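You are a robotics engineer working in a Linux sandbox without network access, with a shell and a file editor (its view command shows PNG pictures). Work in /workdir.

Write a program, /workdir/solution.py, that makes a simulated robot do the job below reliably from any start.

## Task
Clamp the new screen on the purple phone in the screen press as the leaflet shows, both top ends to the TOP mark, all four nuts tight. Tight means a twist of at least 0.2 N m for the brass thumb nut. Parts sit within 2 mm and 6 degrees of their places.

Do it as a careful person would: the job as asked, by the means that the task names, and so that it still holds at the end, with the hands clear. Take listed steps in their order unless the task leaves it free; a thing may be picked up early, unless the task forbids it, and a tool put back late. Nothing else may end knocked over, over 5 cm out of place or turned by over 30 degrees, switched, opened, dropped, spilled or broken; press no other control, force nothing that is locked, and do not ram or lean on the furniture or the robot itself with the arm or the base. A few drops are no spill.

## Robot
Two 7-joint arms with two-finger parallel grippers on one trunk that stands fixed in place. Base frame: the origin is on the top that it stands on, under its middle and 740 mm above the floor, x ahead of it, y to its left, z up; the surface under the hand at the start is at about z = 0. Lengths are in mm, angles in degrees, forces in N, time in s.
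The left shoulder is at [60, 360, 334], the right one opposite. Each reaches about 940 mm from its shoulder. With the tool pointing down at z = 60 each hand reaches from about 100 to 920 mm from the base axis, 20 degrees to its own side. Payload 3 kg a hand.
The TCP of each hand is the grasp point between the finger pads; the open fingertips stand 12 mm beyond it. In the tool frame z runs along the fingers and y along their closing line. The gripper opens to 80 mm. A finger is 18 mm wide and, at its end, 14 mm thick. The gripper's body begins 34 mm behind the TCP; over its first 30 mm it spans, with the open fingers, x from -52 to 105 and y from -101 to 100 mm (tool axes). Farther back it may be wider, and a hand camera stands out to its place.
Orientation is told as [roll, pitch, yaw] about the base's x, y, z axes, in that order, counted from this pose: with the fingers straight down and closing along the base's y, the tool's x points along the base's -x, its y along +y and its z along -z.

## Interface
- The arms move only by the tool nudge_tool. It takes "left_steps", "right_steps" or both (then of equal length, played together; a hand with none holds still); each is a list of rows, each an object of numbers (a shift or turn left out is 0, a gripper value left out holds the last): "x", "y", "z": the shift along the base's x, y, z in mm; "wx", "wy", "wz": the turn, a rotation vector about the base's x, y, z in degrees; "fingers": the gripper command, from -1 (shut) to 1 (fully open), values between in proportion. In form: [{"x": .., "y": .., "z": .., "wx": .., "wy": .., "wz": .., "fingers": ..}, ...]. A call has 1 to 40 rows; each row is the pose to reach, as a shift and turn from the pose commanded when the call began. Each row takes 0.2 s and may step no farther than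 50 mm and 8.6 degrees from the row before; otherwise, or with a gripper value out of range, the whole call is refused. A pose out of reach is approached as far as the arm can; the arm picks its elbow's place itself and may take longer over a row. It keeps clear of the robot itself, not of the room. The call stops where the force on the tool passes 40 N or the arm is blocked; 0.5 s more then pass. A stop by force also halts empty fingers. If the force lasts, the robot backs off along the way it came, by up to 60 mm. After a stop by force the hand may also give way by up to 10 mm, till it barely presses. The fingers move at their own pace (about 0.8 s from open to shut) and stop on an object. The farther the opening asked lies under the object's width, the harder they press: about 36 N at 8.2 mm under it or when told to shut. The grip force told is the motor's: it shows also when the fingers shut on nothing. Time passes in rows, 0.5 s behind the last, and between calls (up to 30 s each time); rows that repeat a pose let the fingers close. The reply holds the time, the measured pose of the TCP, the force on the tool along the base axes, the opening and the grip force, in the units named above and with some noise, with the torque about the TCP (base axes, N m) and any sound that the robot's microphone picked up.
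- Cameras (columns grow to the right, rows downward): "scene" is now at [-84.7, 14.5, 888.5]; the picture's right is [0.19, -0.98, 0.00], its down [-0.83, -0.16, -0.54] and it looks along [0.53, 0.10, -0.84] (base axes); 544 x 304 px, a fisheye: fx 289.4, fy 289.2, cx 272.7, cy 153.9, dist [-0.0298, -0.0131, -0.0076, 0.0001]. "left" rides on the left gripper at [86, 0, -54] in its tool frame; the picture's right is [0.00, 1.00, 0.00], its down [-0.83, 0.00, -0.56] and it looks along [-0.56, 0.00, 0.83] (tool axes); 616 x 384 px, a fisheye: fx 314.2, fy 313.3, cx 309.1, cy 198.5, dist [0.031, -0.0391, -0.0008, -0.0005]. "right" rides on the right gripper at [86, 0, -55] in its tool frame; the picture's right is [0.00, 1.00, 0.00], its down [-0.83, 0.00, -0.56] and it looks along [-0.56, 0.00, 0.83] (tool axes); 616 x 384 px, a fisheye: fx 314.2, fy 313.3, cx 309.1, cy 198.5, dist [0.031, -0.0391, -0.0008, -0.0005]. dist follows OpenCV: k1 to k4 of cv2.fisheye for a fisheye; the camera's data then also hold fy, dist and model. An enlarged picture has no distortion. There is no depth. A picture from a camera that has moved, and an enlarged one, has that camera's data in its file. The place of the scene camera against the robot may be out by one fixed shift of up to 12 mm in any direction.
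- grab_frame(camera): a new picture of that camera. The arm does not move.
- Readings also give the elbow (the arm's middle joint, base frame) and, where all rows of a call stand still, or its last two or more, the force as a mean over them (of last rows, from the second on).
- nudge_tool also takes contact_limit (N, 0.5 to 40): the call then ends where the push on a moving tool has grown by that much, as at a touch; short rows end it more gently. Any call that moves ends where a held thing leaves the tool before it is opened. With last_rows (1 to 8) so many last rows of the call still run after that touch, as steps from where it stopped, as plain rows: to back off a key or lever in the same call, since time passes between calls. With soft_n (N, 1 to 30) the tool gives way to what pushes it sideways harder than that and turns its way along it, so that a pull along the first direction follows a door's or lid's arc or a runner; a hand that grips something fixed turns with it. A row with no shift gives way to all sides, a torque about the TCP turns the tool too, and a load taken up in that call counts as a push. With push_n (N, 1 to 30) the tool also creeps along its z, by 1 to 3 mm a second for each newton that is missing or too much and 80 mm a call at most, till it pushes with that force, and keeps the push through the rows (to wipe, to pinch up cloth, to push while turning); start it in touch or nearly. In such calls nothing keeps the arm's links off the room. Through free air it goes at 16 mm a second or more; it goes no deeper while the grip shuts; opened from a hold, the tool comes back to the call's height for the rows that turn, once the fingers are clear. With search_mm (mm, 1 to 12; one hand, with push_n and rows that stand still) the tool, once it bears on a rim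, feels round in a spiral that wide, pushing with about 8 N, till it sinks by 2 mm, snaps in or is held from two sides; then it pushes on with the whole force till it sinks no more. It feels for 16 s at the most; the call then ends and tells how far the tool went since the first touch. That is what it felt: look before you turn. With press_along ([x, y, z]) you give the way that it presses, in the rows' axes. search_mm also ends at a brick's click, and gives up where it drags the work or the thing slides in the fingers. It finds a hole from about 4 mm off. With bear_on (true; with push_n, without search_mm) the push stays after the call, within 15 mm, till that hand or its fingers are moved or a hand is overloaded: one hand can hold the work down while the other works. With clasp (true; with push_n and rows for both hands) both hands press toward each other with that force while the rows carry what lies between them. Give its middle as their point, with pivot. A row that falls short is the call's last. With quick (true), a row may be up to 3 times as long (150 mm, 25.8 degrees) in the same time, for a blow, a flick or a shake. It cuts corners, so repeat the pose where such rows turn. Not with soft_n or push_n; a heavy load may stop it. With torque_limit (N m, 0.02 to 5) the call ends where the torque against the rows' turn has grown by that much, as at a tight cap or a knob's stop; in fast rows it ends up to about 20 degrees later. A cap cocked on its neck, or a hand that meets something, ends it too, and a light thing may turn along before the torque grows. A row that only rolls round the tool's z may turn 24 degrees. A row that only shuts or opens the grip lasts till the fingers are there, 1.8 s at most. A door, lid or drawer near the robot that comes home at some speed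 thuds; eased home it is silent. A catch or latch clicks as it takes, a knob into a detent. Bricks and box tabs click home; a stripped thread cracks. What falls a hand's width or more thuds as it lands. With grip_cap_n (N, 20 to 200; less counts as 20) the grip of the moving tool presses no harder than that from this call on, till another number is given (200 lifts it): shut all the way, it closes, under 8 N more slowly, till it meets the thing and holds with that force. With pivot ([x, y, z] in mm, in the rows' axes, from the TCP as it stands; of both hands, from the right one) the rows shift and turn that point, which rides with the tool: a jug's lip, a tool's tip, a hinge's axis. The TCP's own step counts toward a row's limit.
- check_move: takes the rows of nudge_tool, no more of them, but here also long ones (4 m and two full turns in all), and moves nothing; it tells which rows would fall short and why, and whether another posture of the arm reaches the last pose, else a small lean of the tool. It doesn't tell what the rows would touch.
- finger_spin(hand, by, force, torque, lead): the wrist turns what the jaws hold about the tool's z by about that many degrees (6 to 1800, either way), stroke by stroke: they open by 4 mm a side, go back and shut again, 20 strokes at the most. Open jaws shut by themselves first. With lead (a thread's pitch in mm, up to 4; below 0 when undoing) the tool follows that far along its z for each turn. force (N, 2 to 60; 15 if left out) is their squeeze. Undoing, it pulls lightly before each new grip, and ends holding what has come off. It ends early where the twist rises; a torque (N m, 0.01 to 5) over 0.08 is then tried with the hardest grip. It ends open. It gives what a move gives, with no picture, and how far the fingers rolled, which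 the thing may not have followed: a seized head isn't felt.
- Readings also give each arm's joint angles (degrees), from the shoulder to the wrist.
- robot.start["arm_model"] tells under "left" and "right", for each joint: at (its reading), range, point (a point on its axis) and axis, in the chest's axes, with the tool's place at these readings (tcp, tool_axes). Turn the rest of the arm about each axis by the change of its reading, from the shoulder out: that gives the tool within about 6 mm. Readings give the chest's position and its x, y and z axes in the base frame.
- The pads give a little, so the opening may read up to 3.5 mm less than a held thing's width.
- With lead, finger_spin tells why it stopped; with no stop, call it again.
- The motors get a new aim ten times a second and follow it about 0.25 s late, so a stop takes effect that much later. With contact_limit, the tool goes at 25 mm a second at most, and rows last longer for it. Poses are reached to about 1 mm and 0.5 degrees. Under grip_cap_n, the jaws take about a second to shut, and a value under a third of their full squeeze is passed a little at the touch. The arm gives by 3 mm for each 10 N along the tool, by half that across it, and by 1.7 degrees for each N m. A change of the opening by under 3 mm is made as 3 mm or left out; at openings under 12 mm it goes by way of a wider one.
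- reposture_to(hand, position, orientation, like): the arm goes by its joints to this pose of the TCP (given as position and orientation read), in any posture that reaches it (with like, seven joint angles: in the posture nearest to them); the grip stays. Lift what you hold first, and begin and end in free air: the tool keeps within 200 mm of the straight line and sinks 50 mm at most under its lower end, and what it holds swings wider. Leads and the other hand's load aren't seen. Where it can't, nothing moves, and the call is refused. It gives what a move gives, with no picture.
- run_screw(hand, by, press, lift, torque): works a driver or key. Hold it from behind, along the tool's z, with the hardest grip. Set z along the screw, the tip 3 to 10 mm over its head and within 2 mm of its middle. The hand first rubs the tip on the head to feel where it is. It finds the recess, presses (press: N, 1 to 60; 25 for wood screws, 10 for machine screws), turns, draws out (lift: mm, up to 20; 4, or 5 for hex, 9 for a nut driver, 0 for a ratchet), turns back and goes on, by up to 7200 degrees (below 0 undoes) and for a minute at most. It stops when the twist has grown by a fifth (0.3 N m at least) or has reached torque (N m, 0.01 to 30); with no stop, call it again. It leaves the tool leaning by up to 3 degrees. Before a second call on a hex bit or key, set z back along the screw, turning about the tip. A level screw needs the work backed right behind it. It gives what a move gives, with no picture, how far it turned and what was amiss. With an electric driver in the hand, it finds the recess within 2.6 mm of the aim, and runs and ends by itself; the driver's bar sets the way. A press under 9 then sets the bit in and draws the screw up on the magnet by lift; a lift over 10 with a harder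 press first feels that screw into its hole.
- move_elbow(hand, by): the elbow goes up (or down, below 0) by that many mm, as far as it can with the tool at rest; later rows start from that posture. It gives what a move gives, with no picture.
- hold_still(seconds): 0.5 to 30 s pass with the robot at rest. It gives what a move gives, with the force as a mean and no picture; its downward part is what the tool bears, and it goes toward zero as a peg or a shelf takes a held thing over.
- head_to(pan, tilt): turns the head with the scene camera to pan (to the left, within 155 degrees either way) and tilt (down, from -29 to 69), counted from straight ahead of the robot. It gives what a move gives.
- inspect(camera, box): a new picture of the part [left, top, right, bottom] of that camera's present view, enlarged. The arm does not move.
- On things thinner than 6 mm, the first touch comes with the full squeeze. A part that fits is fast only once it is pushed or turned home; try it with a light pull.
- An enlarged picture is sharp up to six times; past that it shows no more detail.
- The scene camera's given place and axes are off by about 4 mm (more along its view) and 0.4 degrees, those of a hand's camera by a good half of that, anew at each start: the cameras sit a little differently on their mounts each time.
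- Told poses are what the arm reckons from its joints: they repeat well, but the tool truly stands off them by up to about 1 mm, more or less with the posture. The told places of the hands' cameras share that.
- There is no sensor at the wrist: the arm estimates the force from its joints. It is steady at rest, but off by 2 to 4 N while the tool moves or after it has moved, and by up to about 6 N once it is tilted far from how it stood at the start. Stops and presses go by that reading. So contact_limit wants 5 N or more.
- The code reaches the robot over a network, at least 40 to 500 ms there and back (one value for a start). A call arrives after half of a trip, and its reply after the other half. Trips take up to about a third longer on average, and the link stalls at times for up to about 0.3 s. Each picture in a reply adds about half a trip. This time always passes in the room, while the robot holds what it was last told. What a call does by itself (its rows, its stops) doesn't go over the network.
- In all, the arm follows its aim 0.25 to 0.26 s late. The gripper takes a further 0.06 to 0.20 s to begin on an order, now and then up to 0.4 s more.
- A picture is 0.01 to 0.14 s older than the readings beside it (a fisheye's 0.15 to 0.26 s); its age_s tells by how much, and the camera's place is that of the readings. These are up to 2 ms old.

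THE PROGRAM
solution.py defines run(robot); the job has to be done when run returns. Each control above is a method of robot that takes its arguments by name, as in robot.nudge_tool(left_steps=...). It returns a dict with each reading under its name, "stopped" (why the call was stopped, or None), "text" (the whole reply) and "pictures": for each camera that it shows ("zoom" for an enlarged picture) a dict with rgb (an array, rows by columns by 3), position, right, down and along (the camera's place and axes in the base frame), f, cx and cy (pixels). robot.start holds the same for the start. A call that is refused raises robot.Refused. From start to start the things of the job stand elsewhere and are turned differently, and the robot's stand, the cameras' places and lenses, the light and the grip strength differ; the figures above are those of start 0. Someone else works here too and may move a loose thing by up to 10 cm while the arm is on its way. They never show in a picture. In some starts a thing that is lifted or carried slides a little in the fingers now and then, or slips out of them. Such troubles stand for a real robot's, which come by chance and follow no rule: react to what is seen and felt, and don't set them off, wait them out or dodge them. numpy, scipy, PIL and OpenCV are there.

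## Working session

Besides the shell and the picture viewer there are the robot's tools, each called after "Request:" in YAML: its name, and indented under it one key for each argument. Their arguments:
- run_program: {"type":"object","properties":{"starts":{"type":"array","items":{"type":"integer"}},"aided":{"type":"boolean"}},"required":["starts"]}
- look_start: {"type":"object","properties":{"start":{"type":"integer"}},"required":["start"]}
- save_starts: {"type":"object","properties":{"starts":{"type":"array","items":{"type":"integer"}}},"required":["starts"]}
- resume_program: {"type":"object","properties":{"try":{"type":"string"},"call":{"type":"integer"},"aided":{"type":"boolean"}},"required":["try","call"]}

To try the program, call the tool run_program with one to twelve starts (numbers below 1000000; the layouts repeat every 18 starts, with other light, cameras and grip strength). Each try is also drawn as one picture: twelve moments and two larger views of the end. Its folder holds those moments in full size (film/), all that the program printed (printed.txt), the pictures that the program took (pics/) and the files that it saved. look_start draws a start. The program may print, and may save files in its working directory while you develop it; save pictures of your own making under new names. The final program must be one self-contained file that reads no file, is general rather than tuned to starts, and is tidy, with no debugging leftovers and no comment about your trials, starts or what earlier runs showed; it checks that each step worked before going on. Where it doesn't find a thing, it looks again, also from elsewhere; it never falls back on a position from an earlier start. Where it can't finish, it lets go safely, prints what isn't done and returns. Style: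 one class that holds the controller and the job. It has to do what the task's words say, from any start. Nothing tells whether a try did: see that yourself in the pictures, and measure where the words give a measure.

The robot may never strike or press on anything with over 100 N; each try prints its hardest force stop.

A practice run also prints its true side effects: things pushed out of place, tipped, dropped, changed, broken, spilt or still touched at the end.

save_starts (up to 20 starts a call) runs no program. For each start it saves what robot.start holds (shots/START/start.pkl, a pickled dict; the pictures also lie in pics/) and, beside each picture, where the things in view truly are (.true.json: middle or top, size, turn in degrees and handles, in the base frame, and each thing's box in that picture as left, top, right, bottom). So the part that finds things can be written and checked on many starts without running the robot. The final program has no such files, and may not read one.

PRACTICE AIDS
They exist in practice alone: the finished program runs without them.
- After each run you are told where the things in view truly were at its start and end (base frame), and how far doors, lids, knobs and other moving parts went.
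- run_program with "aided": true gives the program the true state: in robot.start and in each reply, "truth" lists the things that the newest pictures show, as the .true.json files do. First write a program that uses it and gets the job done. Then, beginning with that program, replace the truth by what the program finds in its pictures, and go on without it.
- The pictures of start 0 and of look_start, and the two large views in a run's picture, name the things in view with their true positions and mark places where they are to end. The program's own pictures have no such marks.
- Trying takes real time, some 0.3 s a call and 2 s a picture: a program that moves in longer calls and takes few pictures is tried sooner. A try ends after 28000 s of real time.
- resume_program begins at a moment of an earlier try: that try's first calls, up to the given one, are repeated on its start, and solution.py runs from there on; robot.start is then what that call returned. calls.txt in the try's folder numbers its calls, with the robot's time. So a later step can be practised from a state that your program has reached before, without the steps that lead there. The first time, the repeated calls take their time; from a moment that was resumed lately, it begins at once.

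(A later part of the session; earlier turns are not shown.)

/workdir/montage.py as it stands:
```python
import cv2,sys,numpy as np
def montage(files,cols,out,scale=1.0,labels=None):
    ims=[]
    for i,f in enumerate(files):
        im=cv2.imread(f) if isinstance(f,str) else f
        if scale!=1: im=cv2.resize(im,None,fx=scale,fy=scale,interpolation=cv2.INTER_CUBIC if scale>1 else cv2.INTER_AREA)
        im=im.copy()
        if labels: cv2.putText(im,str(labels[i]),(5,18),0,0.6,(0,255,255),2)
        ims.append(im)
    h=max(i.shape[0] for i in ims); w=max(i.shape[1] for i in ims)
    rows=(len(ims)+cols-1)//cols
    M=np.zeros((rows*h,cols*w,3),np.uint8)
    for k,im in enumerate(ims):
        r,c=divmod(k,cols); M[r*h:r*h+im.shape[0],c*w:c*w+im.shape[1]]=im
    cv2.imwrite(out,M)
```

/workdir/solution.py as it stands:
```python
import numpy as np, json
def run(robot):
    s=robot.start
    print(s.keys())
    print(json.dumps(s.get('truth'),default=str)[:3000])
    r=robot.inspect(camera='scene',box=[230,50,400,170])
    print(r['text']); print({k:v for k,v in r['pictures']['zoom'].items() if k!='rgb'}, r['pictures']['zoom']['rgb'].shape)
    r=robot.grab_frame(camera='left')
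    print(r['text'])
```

```bash
cd /workdir; ls -R runs/003_start11; cat runs/003_start11/calls.txt; head -c 1200 runs/003_start11/printed.txt; cat runs/003_start11/pics/*zoom*.json
```

```text
runs/003_start11:
calls.txt
film
film.png
pics
printed.txt
solution.py

runs/003_start11/film:
00_0s.png
01_0s.png
02_0s.png
03_0s.png
04_0s.png
05_0s.png
06_1s.png
07_1s.png
08_1s.png
09_1s.png
10_1s.png
11_1s.png

runs/003_start11/pics:
000_left.json
000_left.png
000_right.json
000_right.png
000_scene.json
000_scene.png
001_zoom.json
001_zoom.png
002_left.json
002_left.png
1 0.1 s inspect
2 0.4 s grab_frame
dict_keys(['stopped', 'text', 'time', 'left_position', 'left_orientation', 'left_ft_force', 'left_torque', 'left_grip_width', 'left_grasp_force', 'left_joint angles', 'left_elbow', 'right_position', 'right_orientation', 'right_ft_force', 'right_torque', 'right_grip_width', 'right_grasp_force', 'right_joint angles', 'right_elbow', 'chest position', 'chest axes', 'head pan, tilt', 'truth', 'pictures', 'arm_model'])
[{"name": "purple phone body", "centre": [223.0, 270.0, 14.0], "size": [132.0, 64.0, 8.0], "yaw": -88.0, "tilt": 0, "foot_top_z": [10.0, 18.0]}, {"name": "replacement screen", "centre": [308.0, 270.0, 11.0], "size": [132.0, 64.0, 2.0], "yaw": -92.0, "tilt": 0, "foot_top_z": [10.0, 12.0]}, {"name": "yellow pressure pad", "centre": [393.0, 270.0, 8.0], "size": [116.0, 50.0, 10.0], "yaw": -87.0, "tilt": 0, "foot_top_z": [3.0, 13.0]}, {"name": "red clamp bar", "centre": [139.0, -49.0, 13.0], "size": [22.0, 128.0, 10.0], "yaw": -1.0, "tilt": 91, "foot_top_z": [0.0, 26.0]}, {"name": "red clamp bar", "centre": [165.0, -191.0, 8.0], "size": [22.0, 128.0, 10.0], "yaw": -10.0, "tilt": 7, "foot_top_z": [0.0, 15.0]}, {"name": "white stop sleeve", "centre": [363.0, -60.0, 14.0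], "size"{"position": [-91.9, 8.6, 880.9], "right": [0.1246, -0.9922, 0.0], "down": [-0.8871, -0.1113, -0.448], "along": [0.4445, 0.0558, -0.894], "f": 827.5, "cx": 129.0, "cy": 416.4, "age_s": 0.223}
```

View /workdir/runs/003_start11/film.png

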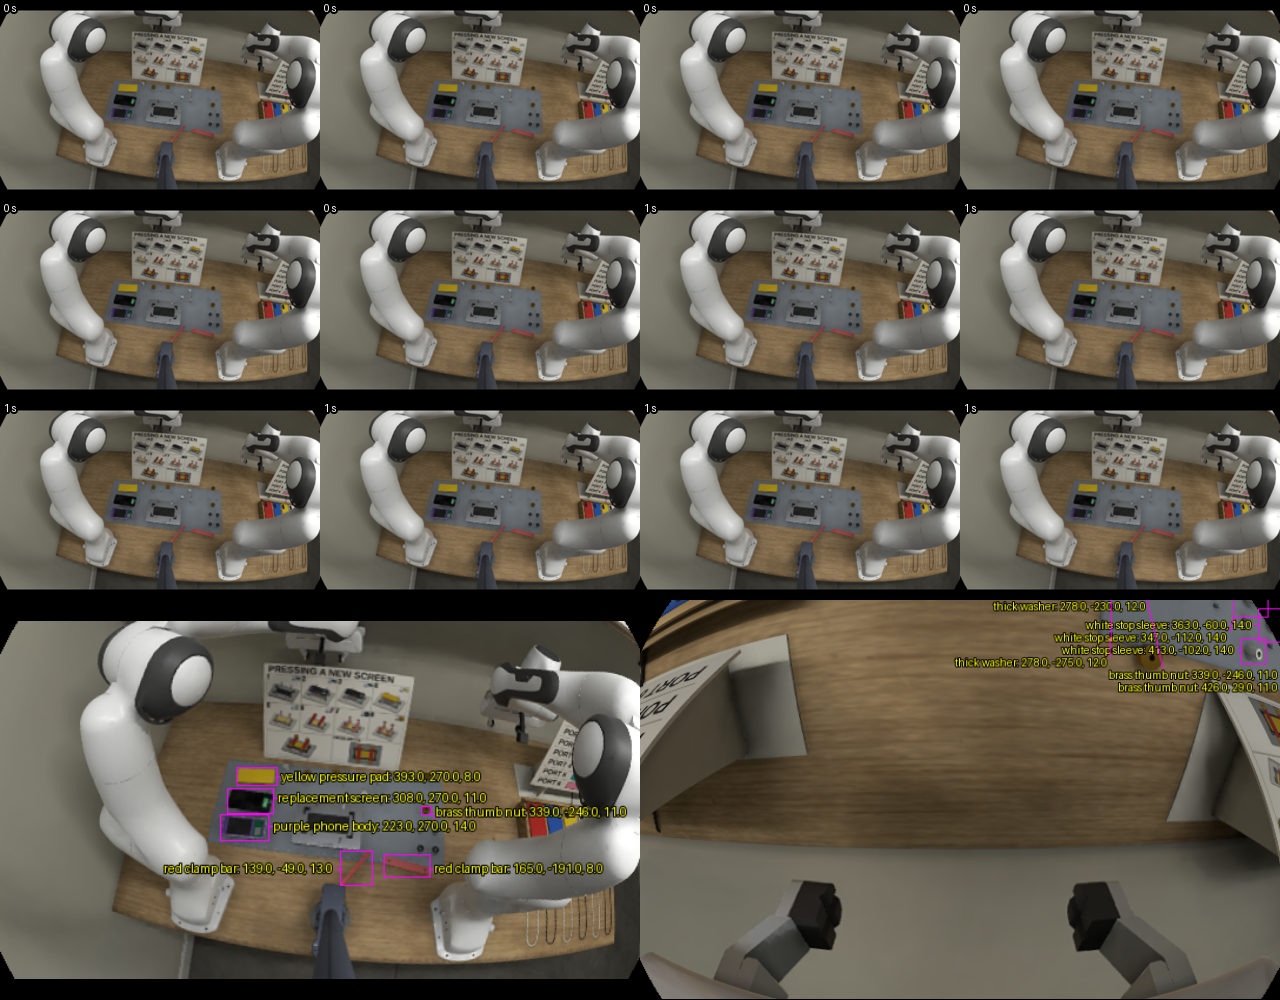

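```bash
cd /workdir; cat > base.py <<'E'
import numpy as np, json, cv2
from scipy.spatial.transform import Rotation as Rot
DOWN=np.diag([-1.,1.,-1.])
def ori(roll=0,pitch=0,yaw=0):
    return Rot.from_euler('xyz',[roll,pitch,yaw],degrees=True).as_matrix()@DOWN
class B:
    def __init__(s,robot):
        s.robot=robot; s.r=robot.start
    def upd(s,r):
        if 'left_position' in r: s.r=r
        return r
    def pose(s,h):
        return np.array(s.r[h+'_position'],float), ori(*s.r[h+'_orientation'])
    def rows(s,h,p,R,step=45,ang=8,fingers=None,n=None):
        p0,R0=s.pose(h)
        if p is None: p=p0
        if R is None: R=R0
        d=np.array(p,float)-p0
        w=Rot.from_matrix(R@R0.T).as_rotvec(degrees=True)
        n=n or max(1,int(np.ceil(max(np.linalg.norm(d)/step,np.linalg.norm(w)/ang))))
        out=[]
        for i in range(1,n+1):
            t=i/n
            row=dict(zip(['x','y','z','wx','wy','wz'],map(float,np.r_[d*t,w*t])))
            if fingers is not None: row['fingers']=fingers
            out.append(row)
        return out
    def go(s,h,p=None,R=None,step=45,ang=8,fingers=None,hold=0,**kw):
        rows=s.rows(h,p,R,step,ang,fingers)
        rows+=[rows[-1]]*hold
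        return s.upd(s.robot.nudge_tool(**{h+'_steps':rows},**kw))
    def grip(s,h,w,n=1,**kw):
        return s.upd(s.robot.nudge_tool(**{h+'_steps':[{'fingers':max(-1,min(1,w/40-1))}]*n},**kw))
    def zoom(s,cam,box):
        return s.robot.inspect(camera=cam,box=[int(v) for v in box])['pictures']['zoom']
    def frame(s,cam):
        return s.robot.grab_frame(camera=cam)['pictures'][cam]
    def show(s,h,tag=''):
        r=s.r
        print(tag,'t',r['time'],h,r[h+'_position'],r[h+'_orientation'],'F',r[h+'_ft_force'],'T',r[h+'_torque'],'w',r[h+'_grip_width'],'g',r[h+'_grasp_force'],'q',r[h+'_joint angles'],'stop',r['stopped'])
E
cat > main.py <<'E'
def run(robot):
    b=B(robot)
    r=b.go('left',[637,92,400]); print(r['text']); print(r['pictures'].keys())
    r=b.go('left',[380,48,400]); b.show('left')
    r=b.go('left',[380,48,330],ori(0,-12,0)); b.show('left')
    b.frame('left')
    for box in ([100,0,310,130],[300,0,510,130],[100,100,310,230],[300,100,510,230],[100,200,310,330],[300,200,510,330]):
        z=b.zoom('left',box); print(z['rgb'].shape)
    r=b.go('left',[300,50,200],ori(0,25,0)); b.show('left')
    b.frame('left')
    b.zoom('left',[200,90,420,310])
E
cat base.py main.py > solution.py
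```

```text
(no output)
```

Request:
run_program:
  starts: [11]
  aided: true

```text
start 11: the program ran to its end; ended at 10 s after 13 calls; force stops 0; side effects: none; picture: runs/004_start11/film.png
truly, at the start (base frame, mm): purple phone body middle [223.0, 270.0, 14.0], turned -88.0 degrees; replacement screen middle [308.0, 270.0, 11.0], turned -92.0 degrees; yellow pressure pad middle [393.0, 270.0, 8.0], turned -87.0 degrees; red clamp bar middle [139.0, -49.0, 13.0], turned -1.0 degrees; red clamp bar middle [165.0, -191.0, 8.0], turned -10.0 degrees; white stop sleeve middle [363.0, -60.0, 14.0], turned -103.0 degrees; white stop sleeve middle [430.0, 182.0, 14.0], turned -150.0 degrees; white stop sleeve middle [413.0, -102.0, 14.0], turned 11.0 degrees; thick washer middle [278.0, -230.0, 12.0], turned -90.0 degrees; white stop sleeve middle [347.0, -112.0, 14.0], turned -71.0 degrees; thick washer middle [278.0, -275.0, 12.0], turned -90.0 degrees; brass thumb nut middle [415.0, 115.0, 11.0], turned 16.0 degrees; brass thumb nut middle [426.0, 29.0, 11.0], turned 94.0 degrees; brass thumb nut middle [339.0, -246.0, 11.0], turned -64.0 degrees; brass thumb nut middle [455.0, -252.0, 8.0], turned -59.0 degrees; screen press leaflet middle [561.0, 48.0, 133.0], turned -90.0 degrees
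truly, at the end (base frame, mm): purple phone body middle [223.0, 270.0, 14.0], turned -88.0 degrees; replacement screen middle [308.0, 270.0, 11.0], turned -92.0 degrees; yellow pressure pad middle [393.0, 270.0, 8.0], turned -87.0 degrees; red clamp bar middle [139.0, -49.0, 13.0], turned -1.0 degrees; red clamp bar middle [165.0, -191.0, 8.0], turned -10.0 degrees; white stop sleeve middle [363.0, -60.0, 14.0], turned -103.0 degrees; thick washer middle [218.0, -230.0, 12.0], turned -90.0 degrees; thick washer middle [218.0, -275.0, 12.0], turned -90.0 degrees; white stop sleeve middle [413.0, -102.0, 14.0], turned 11.0 degrees; thick washer middle [278.0, -230.0, 12.0], turned -90.0 degrees; white stop sleeve middle [347.0, -112.0, 14.0], turned -71.0 degrees; thick washer middle [278.0, -275.0, 12.0], turned -90.0 degrees; brass thumb nut middle [415.0, 115.0, 11.0], turned 16.0 degrees; brass thumb nut middle [426.0, 29.0, 11.0], turned 94.0 degrees; brass thumb nut middle [339.0, -246.0, 11.0], turned -64.0 degrees; brass thumb nut middle [455.0, -252.0, 8.0], turned -59.0 degrees
time: 1.6
left_position: [636.7, 91.6, 401.4]
left_orientation: [-0.1, -0.3, 0.0]
left_ft_force: [1.0, -1.3, 0.2]
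left_torque: [0.09, 0.13, -0.08]
left_grip_width: 80.1
left_grasp_force: 0.0
left_joint angles: [16.8, 13.7, 9.3, 90.6, -2.3, 75.5, 26.4]
left_elbow: [204.0, 302.8, 621.9]
right_position: [513.8, -432.9, 242.0]
right_orientation: [0.0, 0.0, 0.1]
right_ft_force: [0.0, 0.1, 0.1]
right_torque: [0.0, 0.08, 0.01]
right_grip_width: 80.1
right_grasp_force: 0.0
right_joint angles: [-9.8, -7.7, 0.6, 142.0, 0.1, 45.7, -9.3]
right_elbow: [98.9, -365.9, 658.1]
left joints allow a turn about the tool's z of: [240.0, -90.0]
the left wrist leant on something, up to 20 N
chest position: [-0.1, 0.1, 334.2]
chest axes: [[1.0, 0.0, 0.0], [0.0, 1.0, 0.0], [0.0, 0.0, 1.0]]
head pan, tilt: [7.2, 63.4]
stops so far: 1
stopped in row 3 (left hand): the arm was blocked; the commanded pose is now the measured one
dict_keys([])
 t 3.7 left [379.4, 48.3, 399.6] [-0.1, -0.4, 0.1] F [0.4, -1.1, 1.0] T [0.13, 0.15, -0.06] w 80.1 g 0.0 q [24.6, -21.4, 17.4, 130.1, 6.5, 70.2, 38.8] stop None
 t 4.9 left [380.2, 48.0, 330.2] [0.0, -11.8, -0.2] F [0.7, -1.0, 0.6] T [0.18, 0.2, 0.07] w 80.1 g 0.1 q [23.6, -23.0, 22.3, 143.9, 0.3, 49.2, 44.5] stop None
(616, 616, 3)
(616, 616, 3)
(616, 616, 3)
(616, 616, 3)
(616, 616, 3)
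(616, 616, 3)
 t 8.9 left [300.5, 50.1, 199.7] [0.3, 25.0, 0.4] F [-0.7, -0.4, 1.2] T [0.07, -0.13, 0.0] w 80.1 g 0.0 q [28.1, -4.7, 17.2, 143.6, 21.5, 61.1, 31.5] stop None
```

```bash
cd /workdir; ls runs/004_start11/pics; python3 -c "
from montage import *
import glob
f=sorted(glob.glob('runs/004_start11/pics/*zoom.png'))
montage(f[:6],2,'v/m1.png')
"
```

```text
000_left.json
000_left.png
000_right.json
000_right.png
000_scene.json
000_scene.png
004_left.json
004_left.png
006_zoom.json
006_zoom.png
007_zoom.json
007_zoom.png
008_zoom.json
008_zoom.png
009_zoom.json
009_zoom.png
010_zoom.json
010_zoom.png
011_zoom.json
011_zoom.png
013_left.json
013_left.png
014_zoom.json
014_zoom.png
```

View /workdir/v/m1.png

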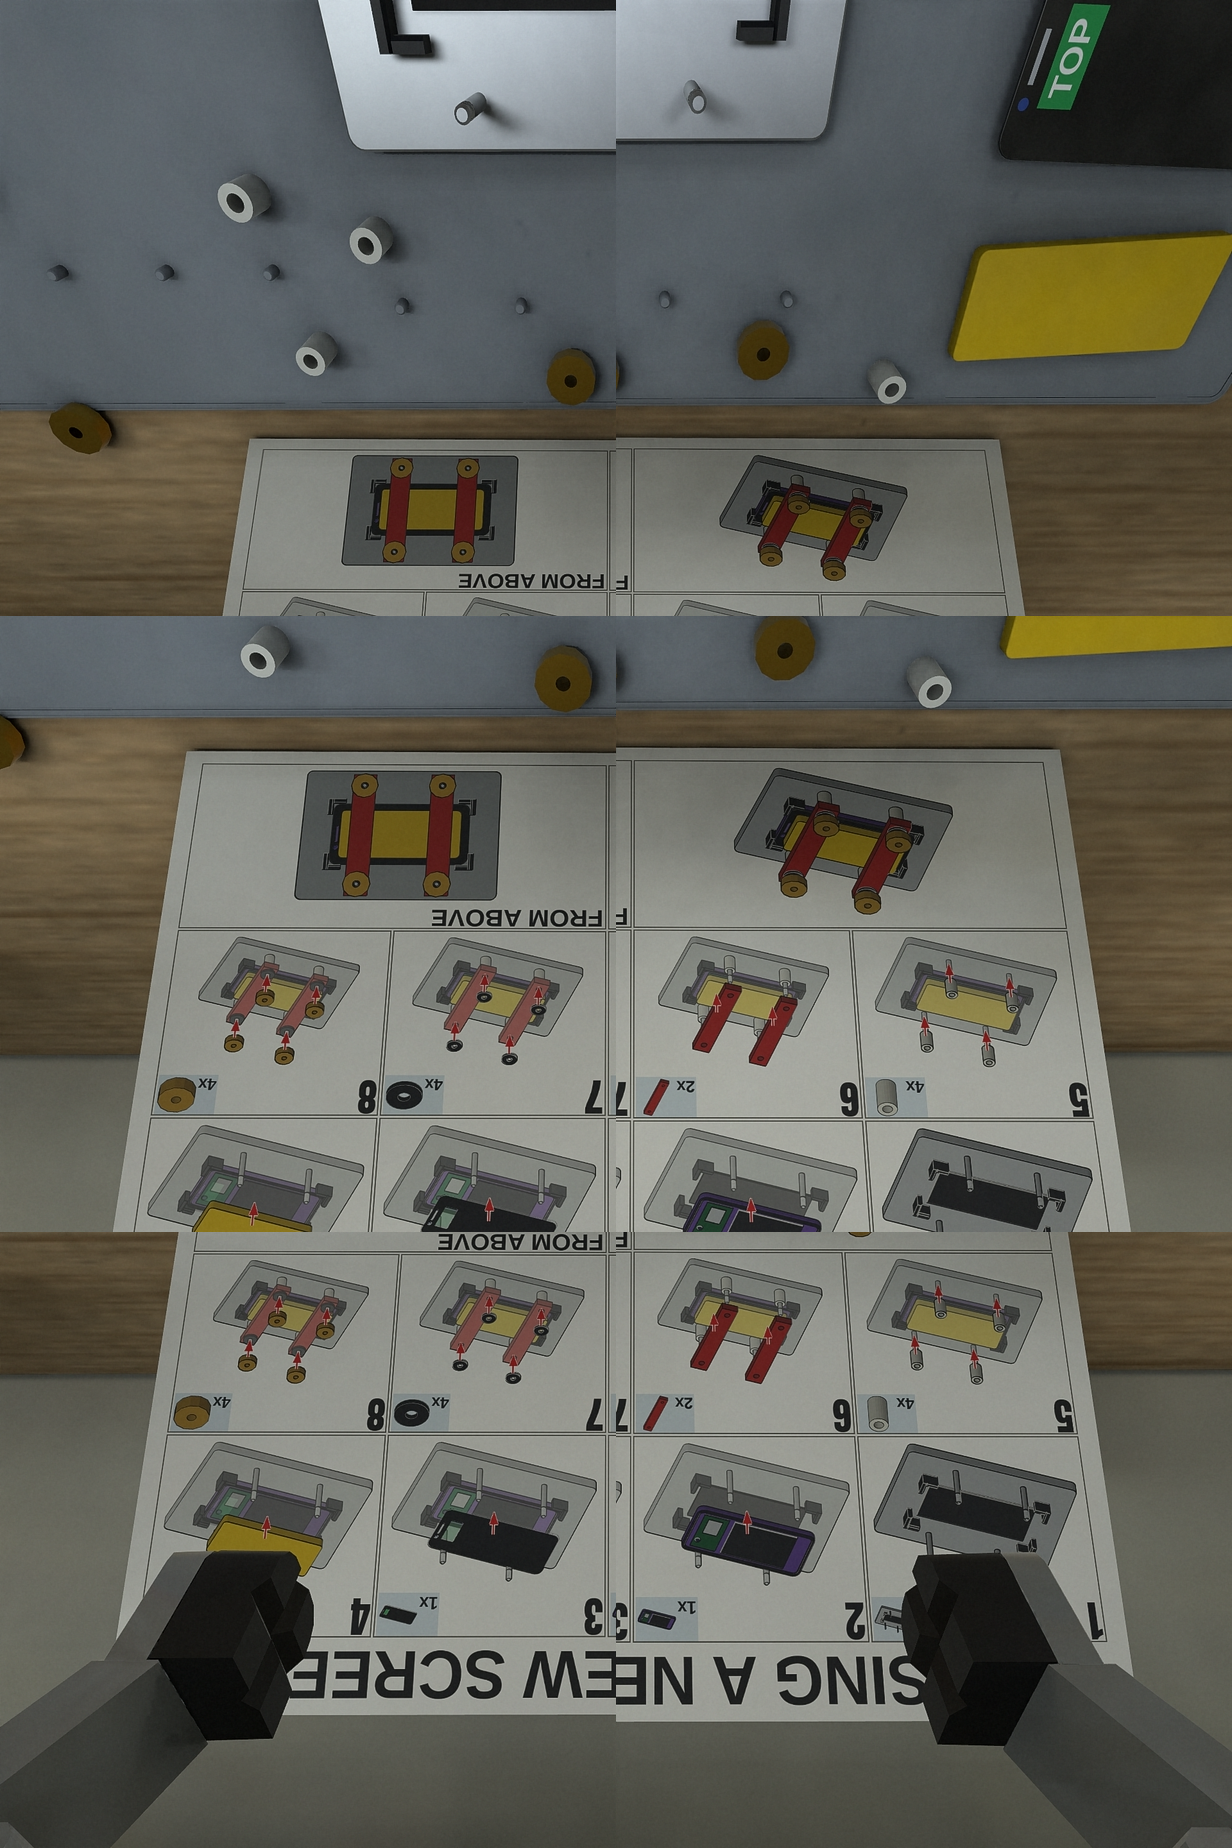

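View /workdir/runs/004_start11/pics/013_left.png

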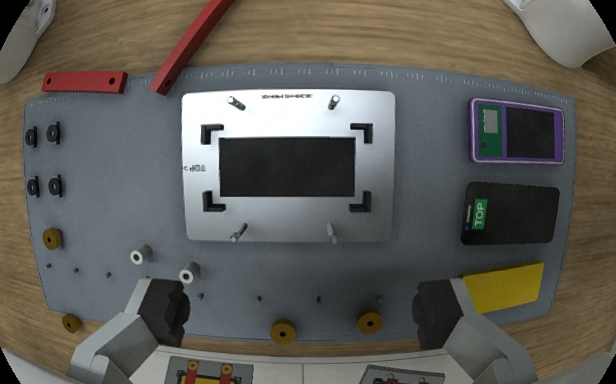

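View /workdir/runs/004_start11/pics/014_zoom.png

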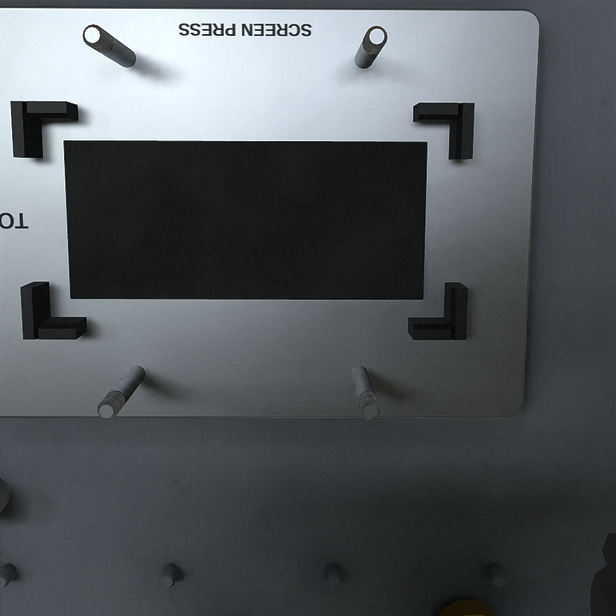

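```bash
cd /workdir; cat >> base.py <<'E'
def axes(c): return np.array([c['right'],c['down'],c['along']],float)
def project(c,P):
    q=(np.asarray(P,float)-np.asarray(c['position'],float))@axes(c).T
    if c.get('model')=='fisheye':
        r=np.hypot(q[...,0],q[...,1]); th=np.arctan2(r,q[...,2]); k=c['dist']
        d=th*(1+k[0]*th**2+k[1]*th**4+k[2]*th**6+k[3]*th**8)/np.maximum(r,1e-9)
        return np.stack([c['f']*d*q[...,0]+c['cx'],c['fy']*d*q[...,1]+c['cy']],-1)
    return np.stack([c['f']*q[...,0]/q[...,2]+c['cx'],c['f']*q[...,1]/q[...,2]+c['cy']],-1)
def ray(c,uv):
    uv=np.asarray(uv,float)
    x=(uv[...,0]-c['cx'])/c['f']; y=(uv[...,1]-c['cy'])/c.get('fy',c['f'])
    if c.get('model')=='fisheye':
        d=np.hypot(x,y); th=d.copy(); k=c['dist']
        for _ in range(12): th=d/(1+k[0]*th**2+k[1]*th**4+k[2]*th**6+k[3]*th**8)
        s=np.sin(th)/np.maximum(d,1e-9); q=np.stack([x*s,y*s,np.cos(th)],-1)
    else: q=np.stack([x,y,np.ones_like(x)],-1)
    q=q/np.linalg.norm(q,axis=-1,keepdims=True)
    return q@axes(c)
def onz(c,uv,z):
    d=ray(c,uv); p=np.asarray(c['position'],float)
    return p+d*((z-p[2])/d[...,2])[...,None]
CAMP=np.array([86,0,-54.]); CAMA=np.array([-0.563,0,0.826])
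def viewpose(target,dist,yaw,pitch):
    R=ori(0,pitch,yaw)
    return np.array(target,float)-dist*(R@CAMA)-R@CAMP,R
def camnow(b,h):
    c=dict(b.robot.start['pictures'][h]); s=b.robot.start
    p0=np.array(s[h+'_position']);R0=ori(*s[h+'_orientation'])
    p,R=b.pose(h); D=R@R0.T
    c['position']=p+D@(c['position']-p0)
    for k in('right','down','along'): c[k]=D@c[k]
    return c
def zoomat(b,h,P,rad,c=None):
    c=c or camnow(b,h); uv=project(c,P); r=rad/np.linalg.norm(np.array(P)-c['position'])*c['f']
    H,W=c['rgb'].shape[:2]
    return b.zoom(h,[max(0,uv[0]-r),max(0,uv[1]-r),min(W,uv[0]+r),min(H,uv[1]+r)])
E
cat > dev.py <<'E'
from base import *
import glob,json,os
def load(f):
    c=json.load(open(f[:-4]+'.json')); c['rgb']=cv2.imread(f)[...,::-1].copy()
    for k in('position','right','down','along'): c[k]=np.array(c[k])
    return c
E
python3 -c "
from dev import *
c=load('runs/004_start11/pics/014_zoom.png')
print(onz(c,[[65,141],[427,143],[424,298],[71,298]],12))
print(onz(c,[[92,34],[377,35],[371,411],[106,411]],55))
print(onz(c,[[130,62],[363,62],[358,372],[138,372]],11))
c=load('runs/004_start11/pics/013_left.png')
print(c['position'],onz(c,[[182,90],[396,90],[394,241],[186,241]],11))
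"
cat > main.py <<'E'
def run(robot):
    b=B(robot)
    b.go('left',[380,48,284]); 
    C=np.array([253,50,25.])
    for yaw,pitch,dist in [(0,30,230),(0,0,220),(0,-20,230),(-45,0,220),(-90,0,220),(-90,30,230),(45,0,220),(80,20,220),(0,10,170)]:
        p,R=viewpose(C,dist,yaw,pitch)
        b.go('left',p,R,hold=2); b.show('left',str((yaw,pitch,p.round())))
        zoomat(b,'left',C,105)
        if dist<200:
            for d in [(-52,-40,10),(52,40,10),(-32,66,-8),(32,-66,-8),(0,-80,-14)]:
                zoomat(b,'left',C+d,30)
    for T,rad in [((223,270,14),80),((308,270,11),80),((393,270,8),75)]:
        for yaw,pitch,dist in [(0,-15,220),(0,30,220)]:
            p,R=viewpose(T,dist,yaw,pitch)
            b.go('left',p,R,hold=2); b.show('left',str((yaw,pitch,p.round())))
            zoomat(b,'left',T,rad)
    b.go('left',[330,270,250],ori())
    b.go('right',[400,-300,240])
    for T,rad in [((278,-230,12),20),((339,-246,11),22),((347,-112,14),20)]:
        for yaw,pitch,dist in [(90,-15,190),(90,25,170)]:
            p,R=viewpose(T,dist,yaw,pitch)
            b.go('right',p,R,hold=2); b.show('right',str((yaw,pitch,p.round())))
            zoomat(b,'right',T,rad)
E
cat base.py main.py > solution.py
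```

```text
[[237.7876334  -28.47852822  12.        ]
 [237.76995818  91.12134257  12.        ]
 [289.68617096  91.64331874  12.        ]
 [290.24347834 -28.66002176  12.        ]]
[[210.63471562  -7.61950816  55.        ]
 [210.41635173  70.03914262  55.        ]
 [316.68164342  70.37868961  55.        ]
 [316.98631915  -7.44857042  55.        ]]
[[212.33193191  -6.50785018  11.        ]
 [211.87314229  69.56727302  11.        ]
 [315.98001718  69.59960869  11.        ]
 [316.29828775  -6.79308699  11.        ]]
[247.2  49.5 284.5] [[191.84106074 -65.21198198  11.        ]
 [193.51334629 127.7232992   11.        ]
 [331.5200238  130.26772365  11.        ]
 [333.38533582 -65.8812315   11.        ]]
```

```bash
cd /workdir; sed -i 's/C=np.array(\[253,50,25.\])/C=np.array([263,30,25.])/; s/(0,-20,230)/(0,-12,220)/' main.py; cat base.py main.py > solution.py
```

```text
(no output)
```

Request:
run_program:
  starts: [11]

```text
start 11: the program ran to its end; ended at 61 s after 50 calls; force stops 0; side effects: none; picture: runs/005_start11/film.png
truly, at the start (base frame, mm): purple phone body middle [223.0, 270.0, 14.0], turned -88.0 degrees; replacement screen middle [308.0, 270.0, 11.0], turned -92.0 degrees; yellow pressure pad middle [393.0, 270.0, 8.0], turned -87.0 degrees; red clamp bar middle [139.0, -49.0, 13.0], turned -1.0 degrees; red clamp bar middle [165.0, -191.0, 8.0], turned -10.0 degrees; white stop sleeve middle [363.0, -60.0, 14.0], turned -103.0 degrees; white stop sleeve middle [430.0, 182.0, 14.0], turned -150.0 degrees; white stop sleeve middle [413.0, -102.0, 14.0], turned 11.0 degrees; thick washer middle [278.0, -230.0, 12.0], turned -90.0 degrees; white stop sleeve middle [347.0, -112.0, 14.0], turned -71.0 degrees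; thick washer middle [278.0, -275.0, 12.0], turned -90.0 degrees; brass thumb nut middle [415.0, 115.0, 11.0], turned 16.0 degrees; brass thumb nut middle [426.0, 29.0, 11.0], turned 94.0 degrees; brass thumb nut middle [339.0, -246.0, 11.0], turned -64.0 degrees; brass thumb nut middle [455.0, -252.0, 8.0], turned -59.0 degrees; screen press leaflet middle [561.0, 48.0, 133.0], turned -90.0 degrees
truly, at the end (base frame, mm): replacement screen middle [308.0, 270.0, 11.0], turned -92.0 degrees; yellow pressure pad middle [393.0, 270.0, 8.0], turned -87.0 degrees; red clamp bar middle [139.0, -49.0, 13.0], turned -1.0 degrees; red clamp bar middle [165.0, -191.0, 8.0], turned -10.0 degrees; white stop sleeve middle [363.0, -60.0, 14.0], turned -103.0 degrees; thick washer middle [218.0, -230.0, 12.0], turned -90.0 degrees; white stop sleeve middle [430.0, 182.0, 14.0], turned -150.0 degrees; thick washer middle [218.0, -275.0, 12.0], turned -90.0 degrees; white stop sleeve middle [413.0, -102.0, 14.0], turned 11.0 degrees; thick washer middle [278.0, -230.0, 12.0], turned -90.0 degrees; white stop sleeve middle [347.0, -112.0, 14.0], turned -71.0 degrees; thick washer middle [278.0, -275.0, 12.0], turned -90.0 degrees; brass thumb nut middle [415.0, 115.0, 11.0], turned 16.0 degrees; brass thumb nut middle [426.0, 29.0, 11.0], turned 94.0 degrees; brass thumb nut middle [339.0, -246.0, 11.0], turned -64.0 degrees; brass thumb nut middle [455.0, -252.0, 8.0], turned -59.0 degrees
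2.6, 2.4, 153.9, 16.3, 30.1, 41.9] stop None
(0, -15, array([153., 270., 128.])) t 32.0 left [214.2, 143.6, 119.6] [0.0, -1.9, 0.2] F [0.0, -1.1, 0.8] T [0.13, 0.15, -0.18] w 80.1 g 0.1 q [0.3, -56.5, 82.9, 173.9, 78.7, 55.6, 7.9] stop None
(0, 30, array([254., 270., 144.])) t 34.3 left [254.1, 269.4, 143.2] [-0.4, 30.2, -0.5] F [-0.4, -1.1, 1.7] T [0.12, -0.15, 0.03] w 80.1 g 0.0 q [-47.7, -55.4, 77.6, 164.8, 53.6, 86.7, -26.6] stop None
(0, -15, array([238., 270., 125.])) t 36.1 left [248.4, 270.3, 136.7] [0.0, 14.9, 0.1] F [0.3, -1.1, 0.4] T [-0.15, -0.05, 0.16] w 80.1 g 0.0 q [-34.5, -78.1, 80.1, 173.9, 72.0, 92.4, -27.8] stop None
(0, 30, array([339., 270., 141.])) t 37.5 left [269.2, 269.5, 137.4] [-0.1, 18.5, -0.1] F [-1.2, -0.5, 1.7] T [-0.08, -0.06, 0.11] w 80.1 g 0.1 q [-44.2, -74.5, 81.3, 168.1, 68.6, 92.4, -31.3] stop None
(0, -15, array([323., 270., 122.])) t 39.1 left [294.0, 270.2, 130.8] [0.1, 3.3, 0.1] F [-0.7, -0.1, 1.4] T [-0.13, -0.18, 0.06] w 80.1 g 0.1 q [-35.8, -77.6, 84.3, 173.6, 81.3, 81.2, -28.9] stop None
(0, 30, array([424., 270., 138.])) t 40.4 left [311.1, 269.8, 131.5] [-0.1, 7.1, 0.0] F [-0.8, -0.9, 0.6] T [0.07, -0.08, 0.0] w 80.1 g 0.0 q [-44.5, -73.9, 83.9, 168.4, 77.0, 81.5, -31.8] stop None
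(90, -15, array([ 278., -277.,  106.])) t 46.2 right [326.0, -286.6, 158.1] [3.0, -9.0, 54.7] F [-0.7, 0.8, -2.6] T [-0.11, -0.12, -0.11] w 80.1 g 0.1 q [-43.8, -73.3, 75.4, 173.7, 82.6, 78.6, -94.5] stop None
(90, 25, array([ 278., -202.,   94.])) t 49.1 right [278.0, -201.9, 94.3] [-0.3, 25.0, 89.6] F [-1.1, -0.1, -1.9] T [-0.21, -0.23, 0.22] w 80.1 g 0.0 q [-25.7, -75.5, 99.7, 161.9, 68.5, 71.7, -88.7] stop None
(90, -15, array([ 339., -293.,  105.])) t 51.7 right [339.0, -293.2, 105.2] [0.1, -15.2, 90.2] F [0.3, 1.8, -2.0] T [-0.15, 0.09, -0.11] w 80.1 g 0.1 q [-58.5, -52.0, 84.5, 169.5, 88.2, 65.3, -141.6] stop None
(90, 25, array([ 339., -218.,   93.])) t 54.8 right [339.1, -217.5, 93.7] [0.0, 25.0, 89.7] F [-1.1, -1.0, -1.7] T [-0.16, -0.26, 0.13] w 80.1 g 0.1 q [-44.0, -59.1, 100.7, 157.7, 56.8, 53.6, -90.3] stop None
(90, -15, array([ 347., -159.,  108.])) t 57.5 right [347.3, -158.9, 108.1] [-0.4, -14.9, 90.4] F [-1.0, 1.7, -2.5] T [-0.04, -0.3, 0.0] w 80.1 g 0.1 q [-44.6, -36.9, 89.2, 161.4, 86.4, 46.5, -120.4] stop None
(90, 25, array([347., -84.,  96.])) t 60.6 right [346.7, -85.3, 96.3] [0.1, 24.9, 89.7] F [-1.5, -0.1, -1.8] T [-0.22, -0.24, 0.16] w 80.1 g 0.1 q [-49.1, -51.2, 105.6, 140.9, 42.5, 56.7, -70.3] stop None
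```

```bash
cd /workdir; head -12 runs/005_start11/printed.txt; python3 -c "
from montage import *
import glob
f=sorted(glob.glob('runs/005_start11/pics/*zoom.png'))
print(len(f))
l=[x[-12:-9] for x in f]
montage(f[:9],3,'v/m1.png',labels=l[:9])
montage(f[9:15],3,'v/m2.png',labels=l[9:15])
montage(f[15:],4,'v/m3.png',0.8,labels=l[15:])
"
```

```text
(0, 30, array([293.,  30., 165.])) t 3.9 left [292.9, 30.2, 164.0] [-0.1, 30.0, -0.2] F [-0.1, -0.5, 1.2] T [0.05, -0.04, -0.05] w 80.1 g 0.0 q [28.8, 3.7, 17.9, 140.7, 23.7, 59.5, 30.3] stop None
(0, 0, array([225.,  30., 153.])) t 6.1 left [226.1, 29.4, 152.7] [0.2, 0.2, -0.1] F [-0.8, -0.7, 0.4] T [0.14, 0.02, 0.1] w 80.1 g 0.1 q [35.1, -10.9, 30.7, 161.1, 11.8, 29.1, 54.9] stop None
(0, -12, array([199.,  30., 142.])) t 7.9 left [198.7, 30.9, 141.9] [-0.4, -12.1, 0.3] F [1.3, -1.1, 0.9] T [0.03, 0.24, 0.05] w 80.1 g 0.1 q [28.4, -14.1, 44.8, 166.7, -4.7, 19.5, 77.3] stop None
(-45, 0, array([236.,  57., 153.])) t 10.7 left [236.5, 56.2, 153.0] [0.0, -0.1, -45.2] F [-0.1, -0.7, -0.1] T [0.09, -0.1, -0.08] w 80.1 g 0.0 q [44.9, -13.3, 17.0, 164.8, 8.2, 28.1, 9.0] stop None
(-90, 0, array([263.,  68., 153.])) t 13.3 left [262.8, 68.0, 152.8] [0.3, -0.1, -89.8] F [-0.4, -1.6, -0.1] T [0.11, 0.02, -0.06] w 80.1 g 0.0 q [48.2, -12.2, 7.9, 164.3, 3.2, 27.6, -36.6] stop None
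(-90, 30, array([263.,  -0., 165.])) t 15.5 left [263.1, -0.3, 164.6] [0.2, 30.2, -89.7] F [-0.1, 0.4, -0.5] T [0.0, 0.15, 0.02] w 80.1 g 0.1 q [49.1, 8.5, 16.5, 133.2, -15.4, 67.5, -14.1] stop None
(45, 0, array([236.,   3., 153.])) t 20.5 left [235.8, 2.9, 152.3] [-0.2, -0.1, 44.5] F [0.9, -1.3, 0.8] T [0.22, 0.09, 0.12] w 80.1 g 0.1 q [46.0, -5.6, 18.5, 156.6, 3.3, 28.6, 106.0] stop None
(80, 20, array([264.,  38., 158.])) t 23.3 left [264.7, 38.8, 158.3] [-0.1, 20.1, 80.2] F [-0.7, -0.8, 1.6] T [0.05, -0.09, 0.01] w 80.1 g 0.0 q [57.2, -10.4, 3.7, 164.2, 52.5, 16.6, 91.6] stop None
(0, 10, array([268.,  30., 112.])) t 26.9 left [268.2, 29.4, 111.6] [0.1, 9.9, -0.1] F [-0.5, -0.9, 0.7] T [0.13, -0.13, -0.03] w 80.1 g 0.1 q [54.2, 2.6, 2.4, 153.9, 16.3, 30.1, 41.9] stop None
(0, -15, array([153., 270., 128.])) t 32.0 left [214.2, 143.6, 119.6] [0.0, -1.9, 0.2] F [0.0, -1.1, 0.8] T [0.13, 0.15, -0.18] w 80.1 g 0.1 q [0.3, -56.5, 82.9, 173.9, 78.7, 55.6, 7.9] stop None
(0, 30, array([254., 270., 144.])) t 34.3 left [254.1, 269.4, 143.2] [-0.4, 30.2, -0.5] F [-0.4, -1.1, 1.7] T [0.12, -0.15, 0.03] w 80.1 g 0.0 q [-47.7, -55.4, 77.6, 164.8, 53.6, 86.7, -26.6] stop None
(0, -15, array([238., 270., 125.])) t 36.1 left [248.4, 270.3, 136.7] [0.0, 14.9, 0.1] F [0.3, -1.1, 0.4] T [-0.15, -0.05, 0.16] w 80.1 g 0.0 q [-34.5, -78.1, 80.1, 173.9, 72.0, 92.4, -27.8] stop None
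26
```

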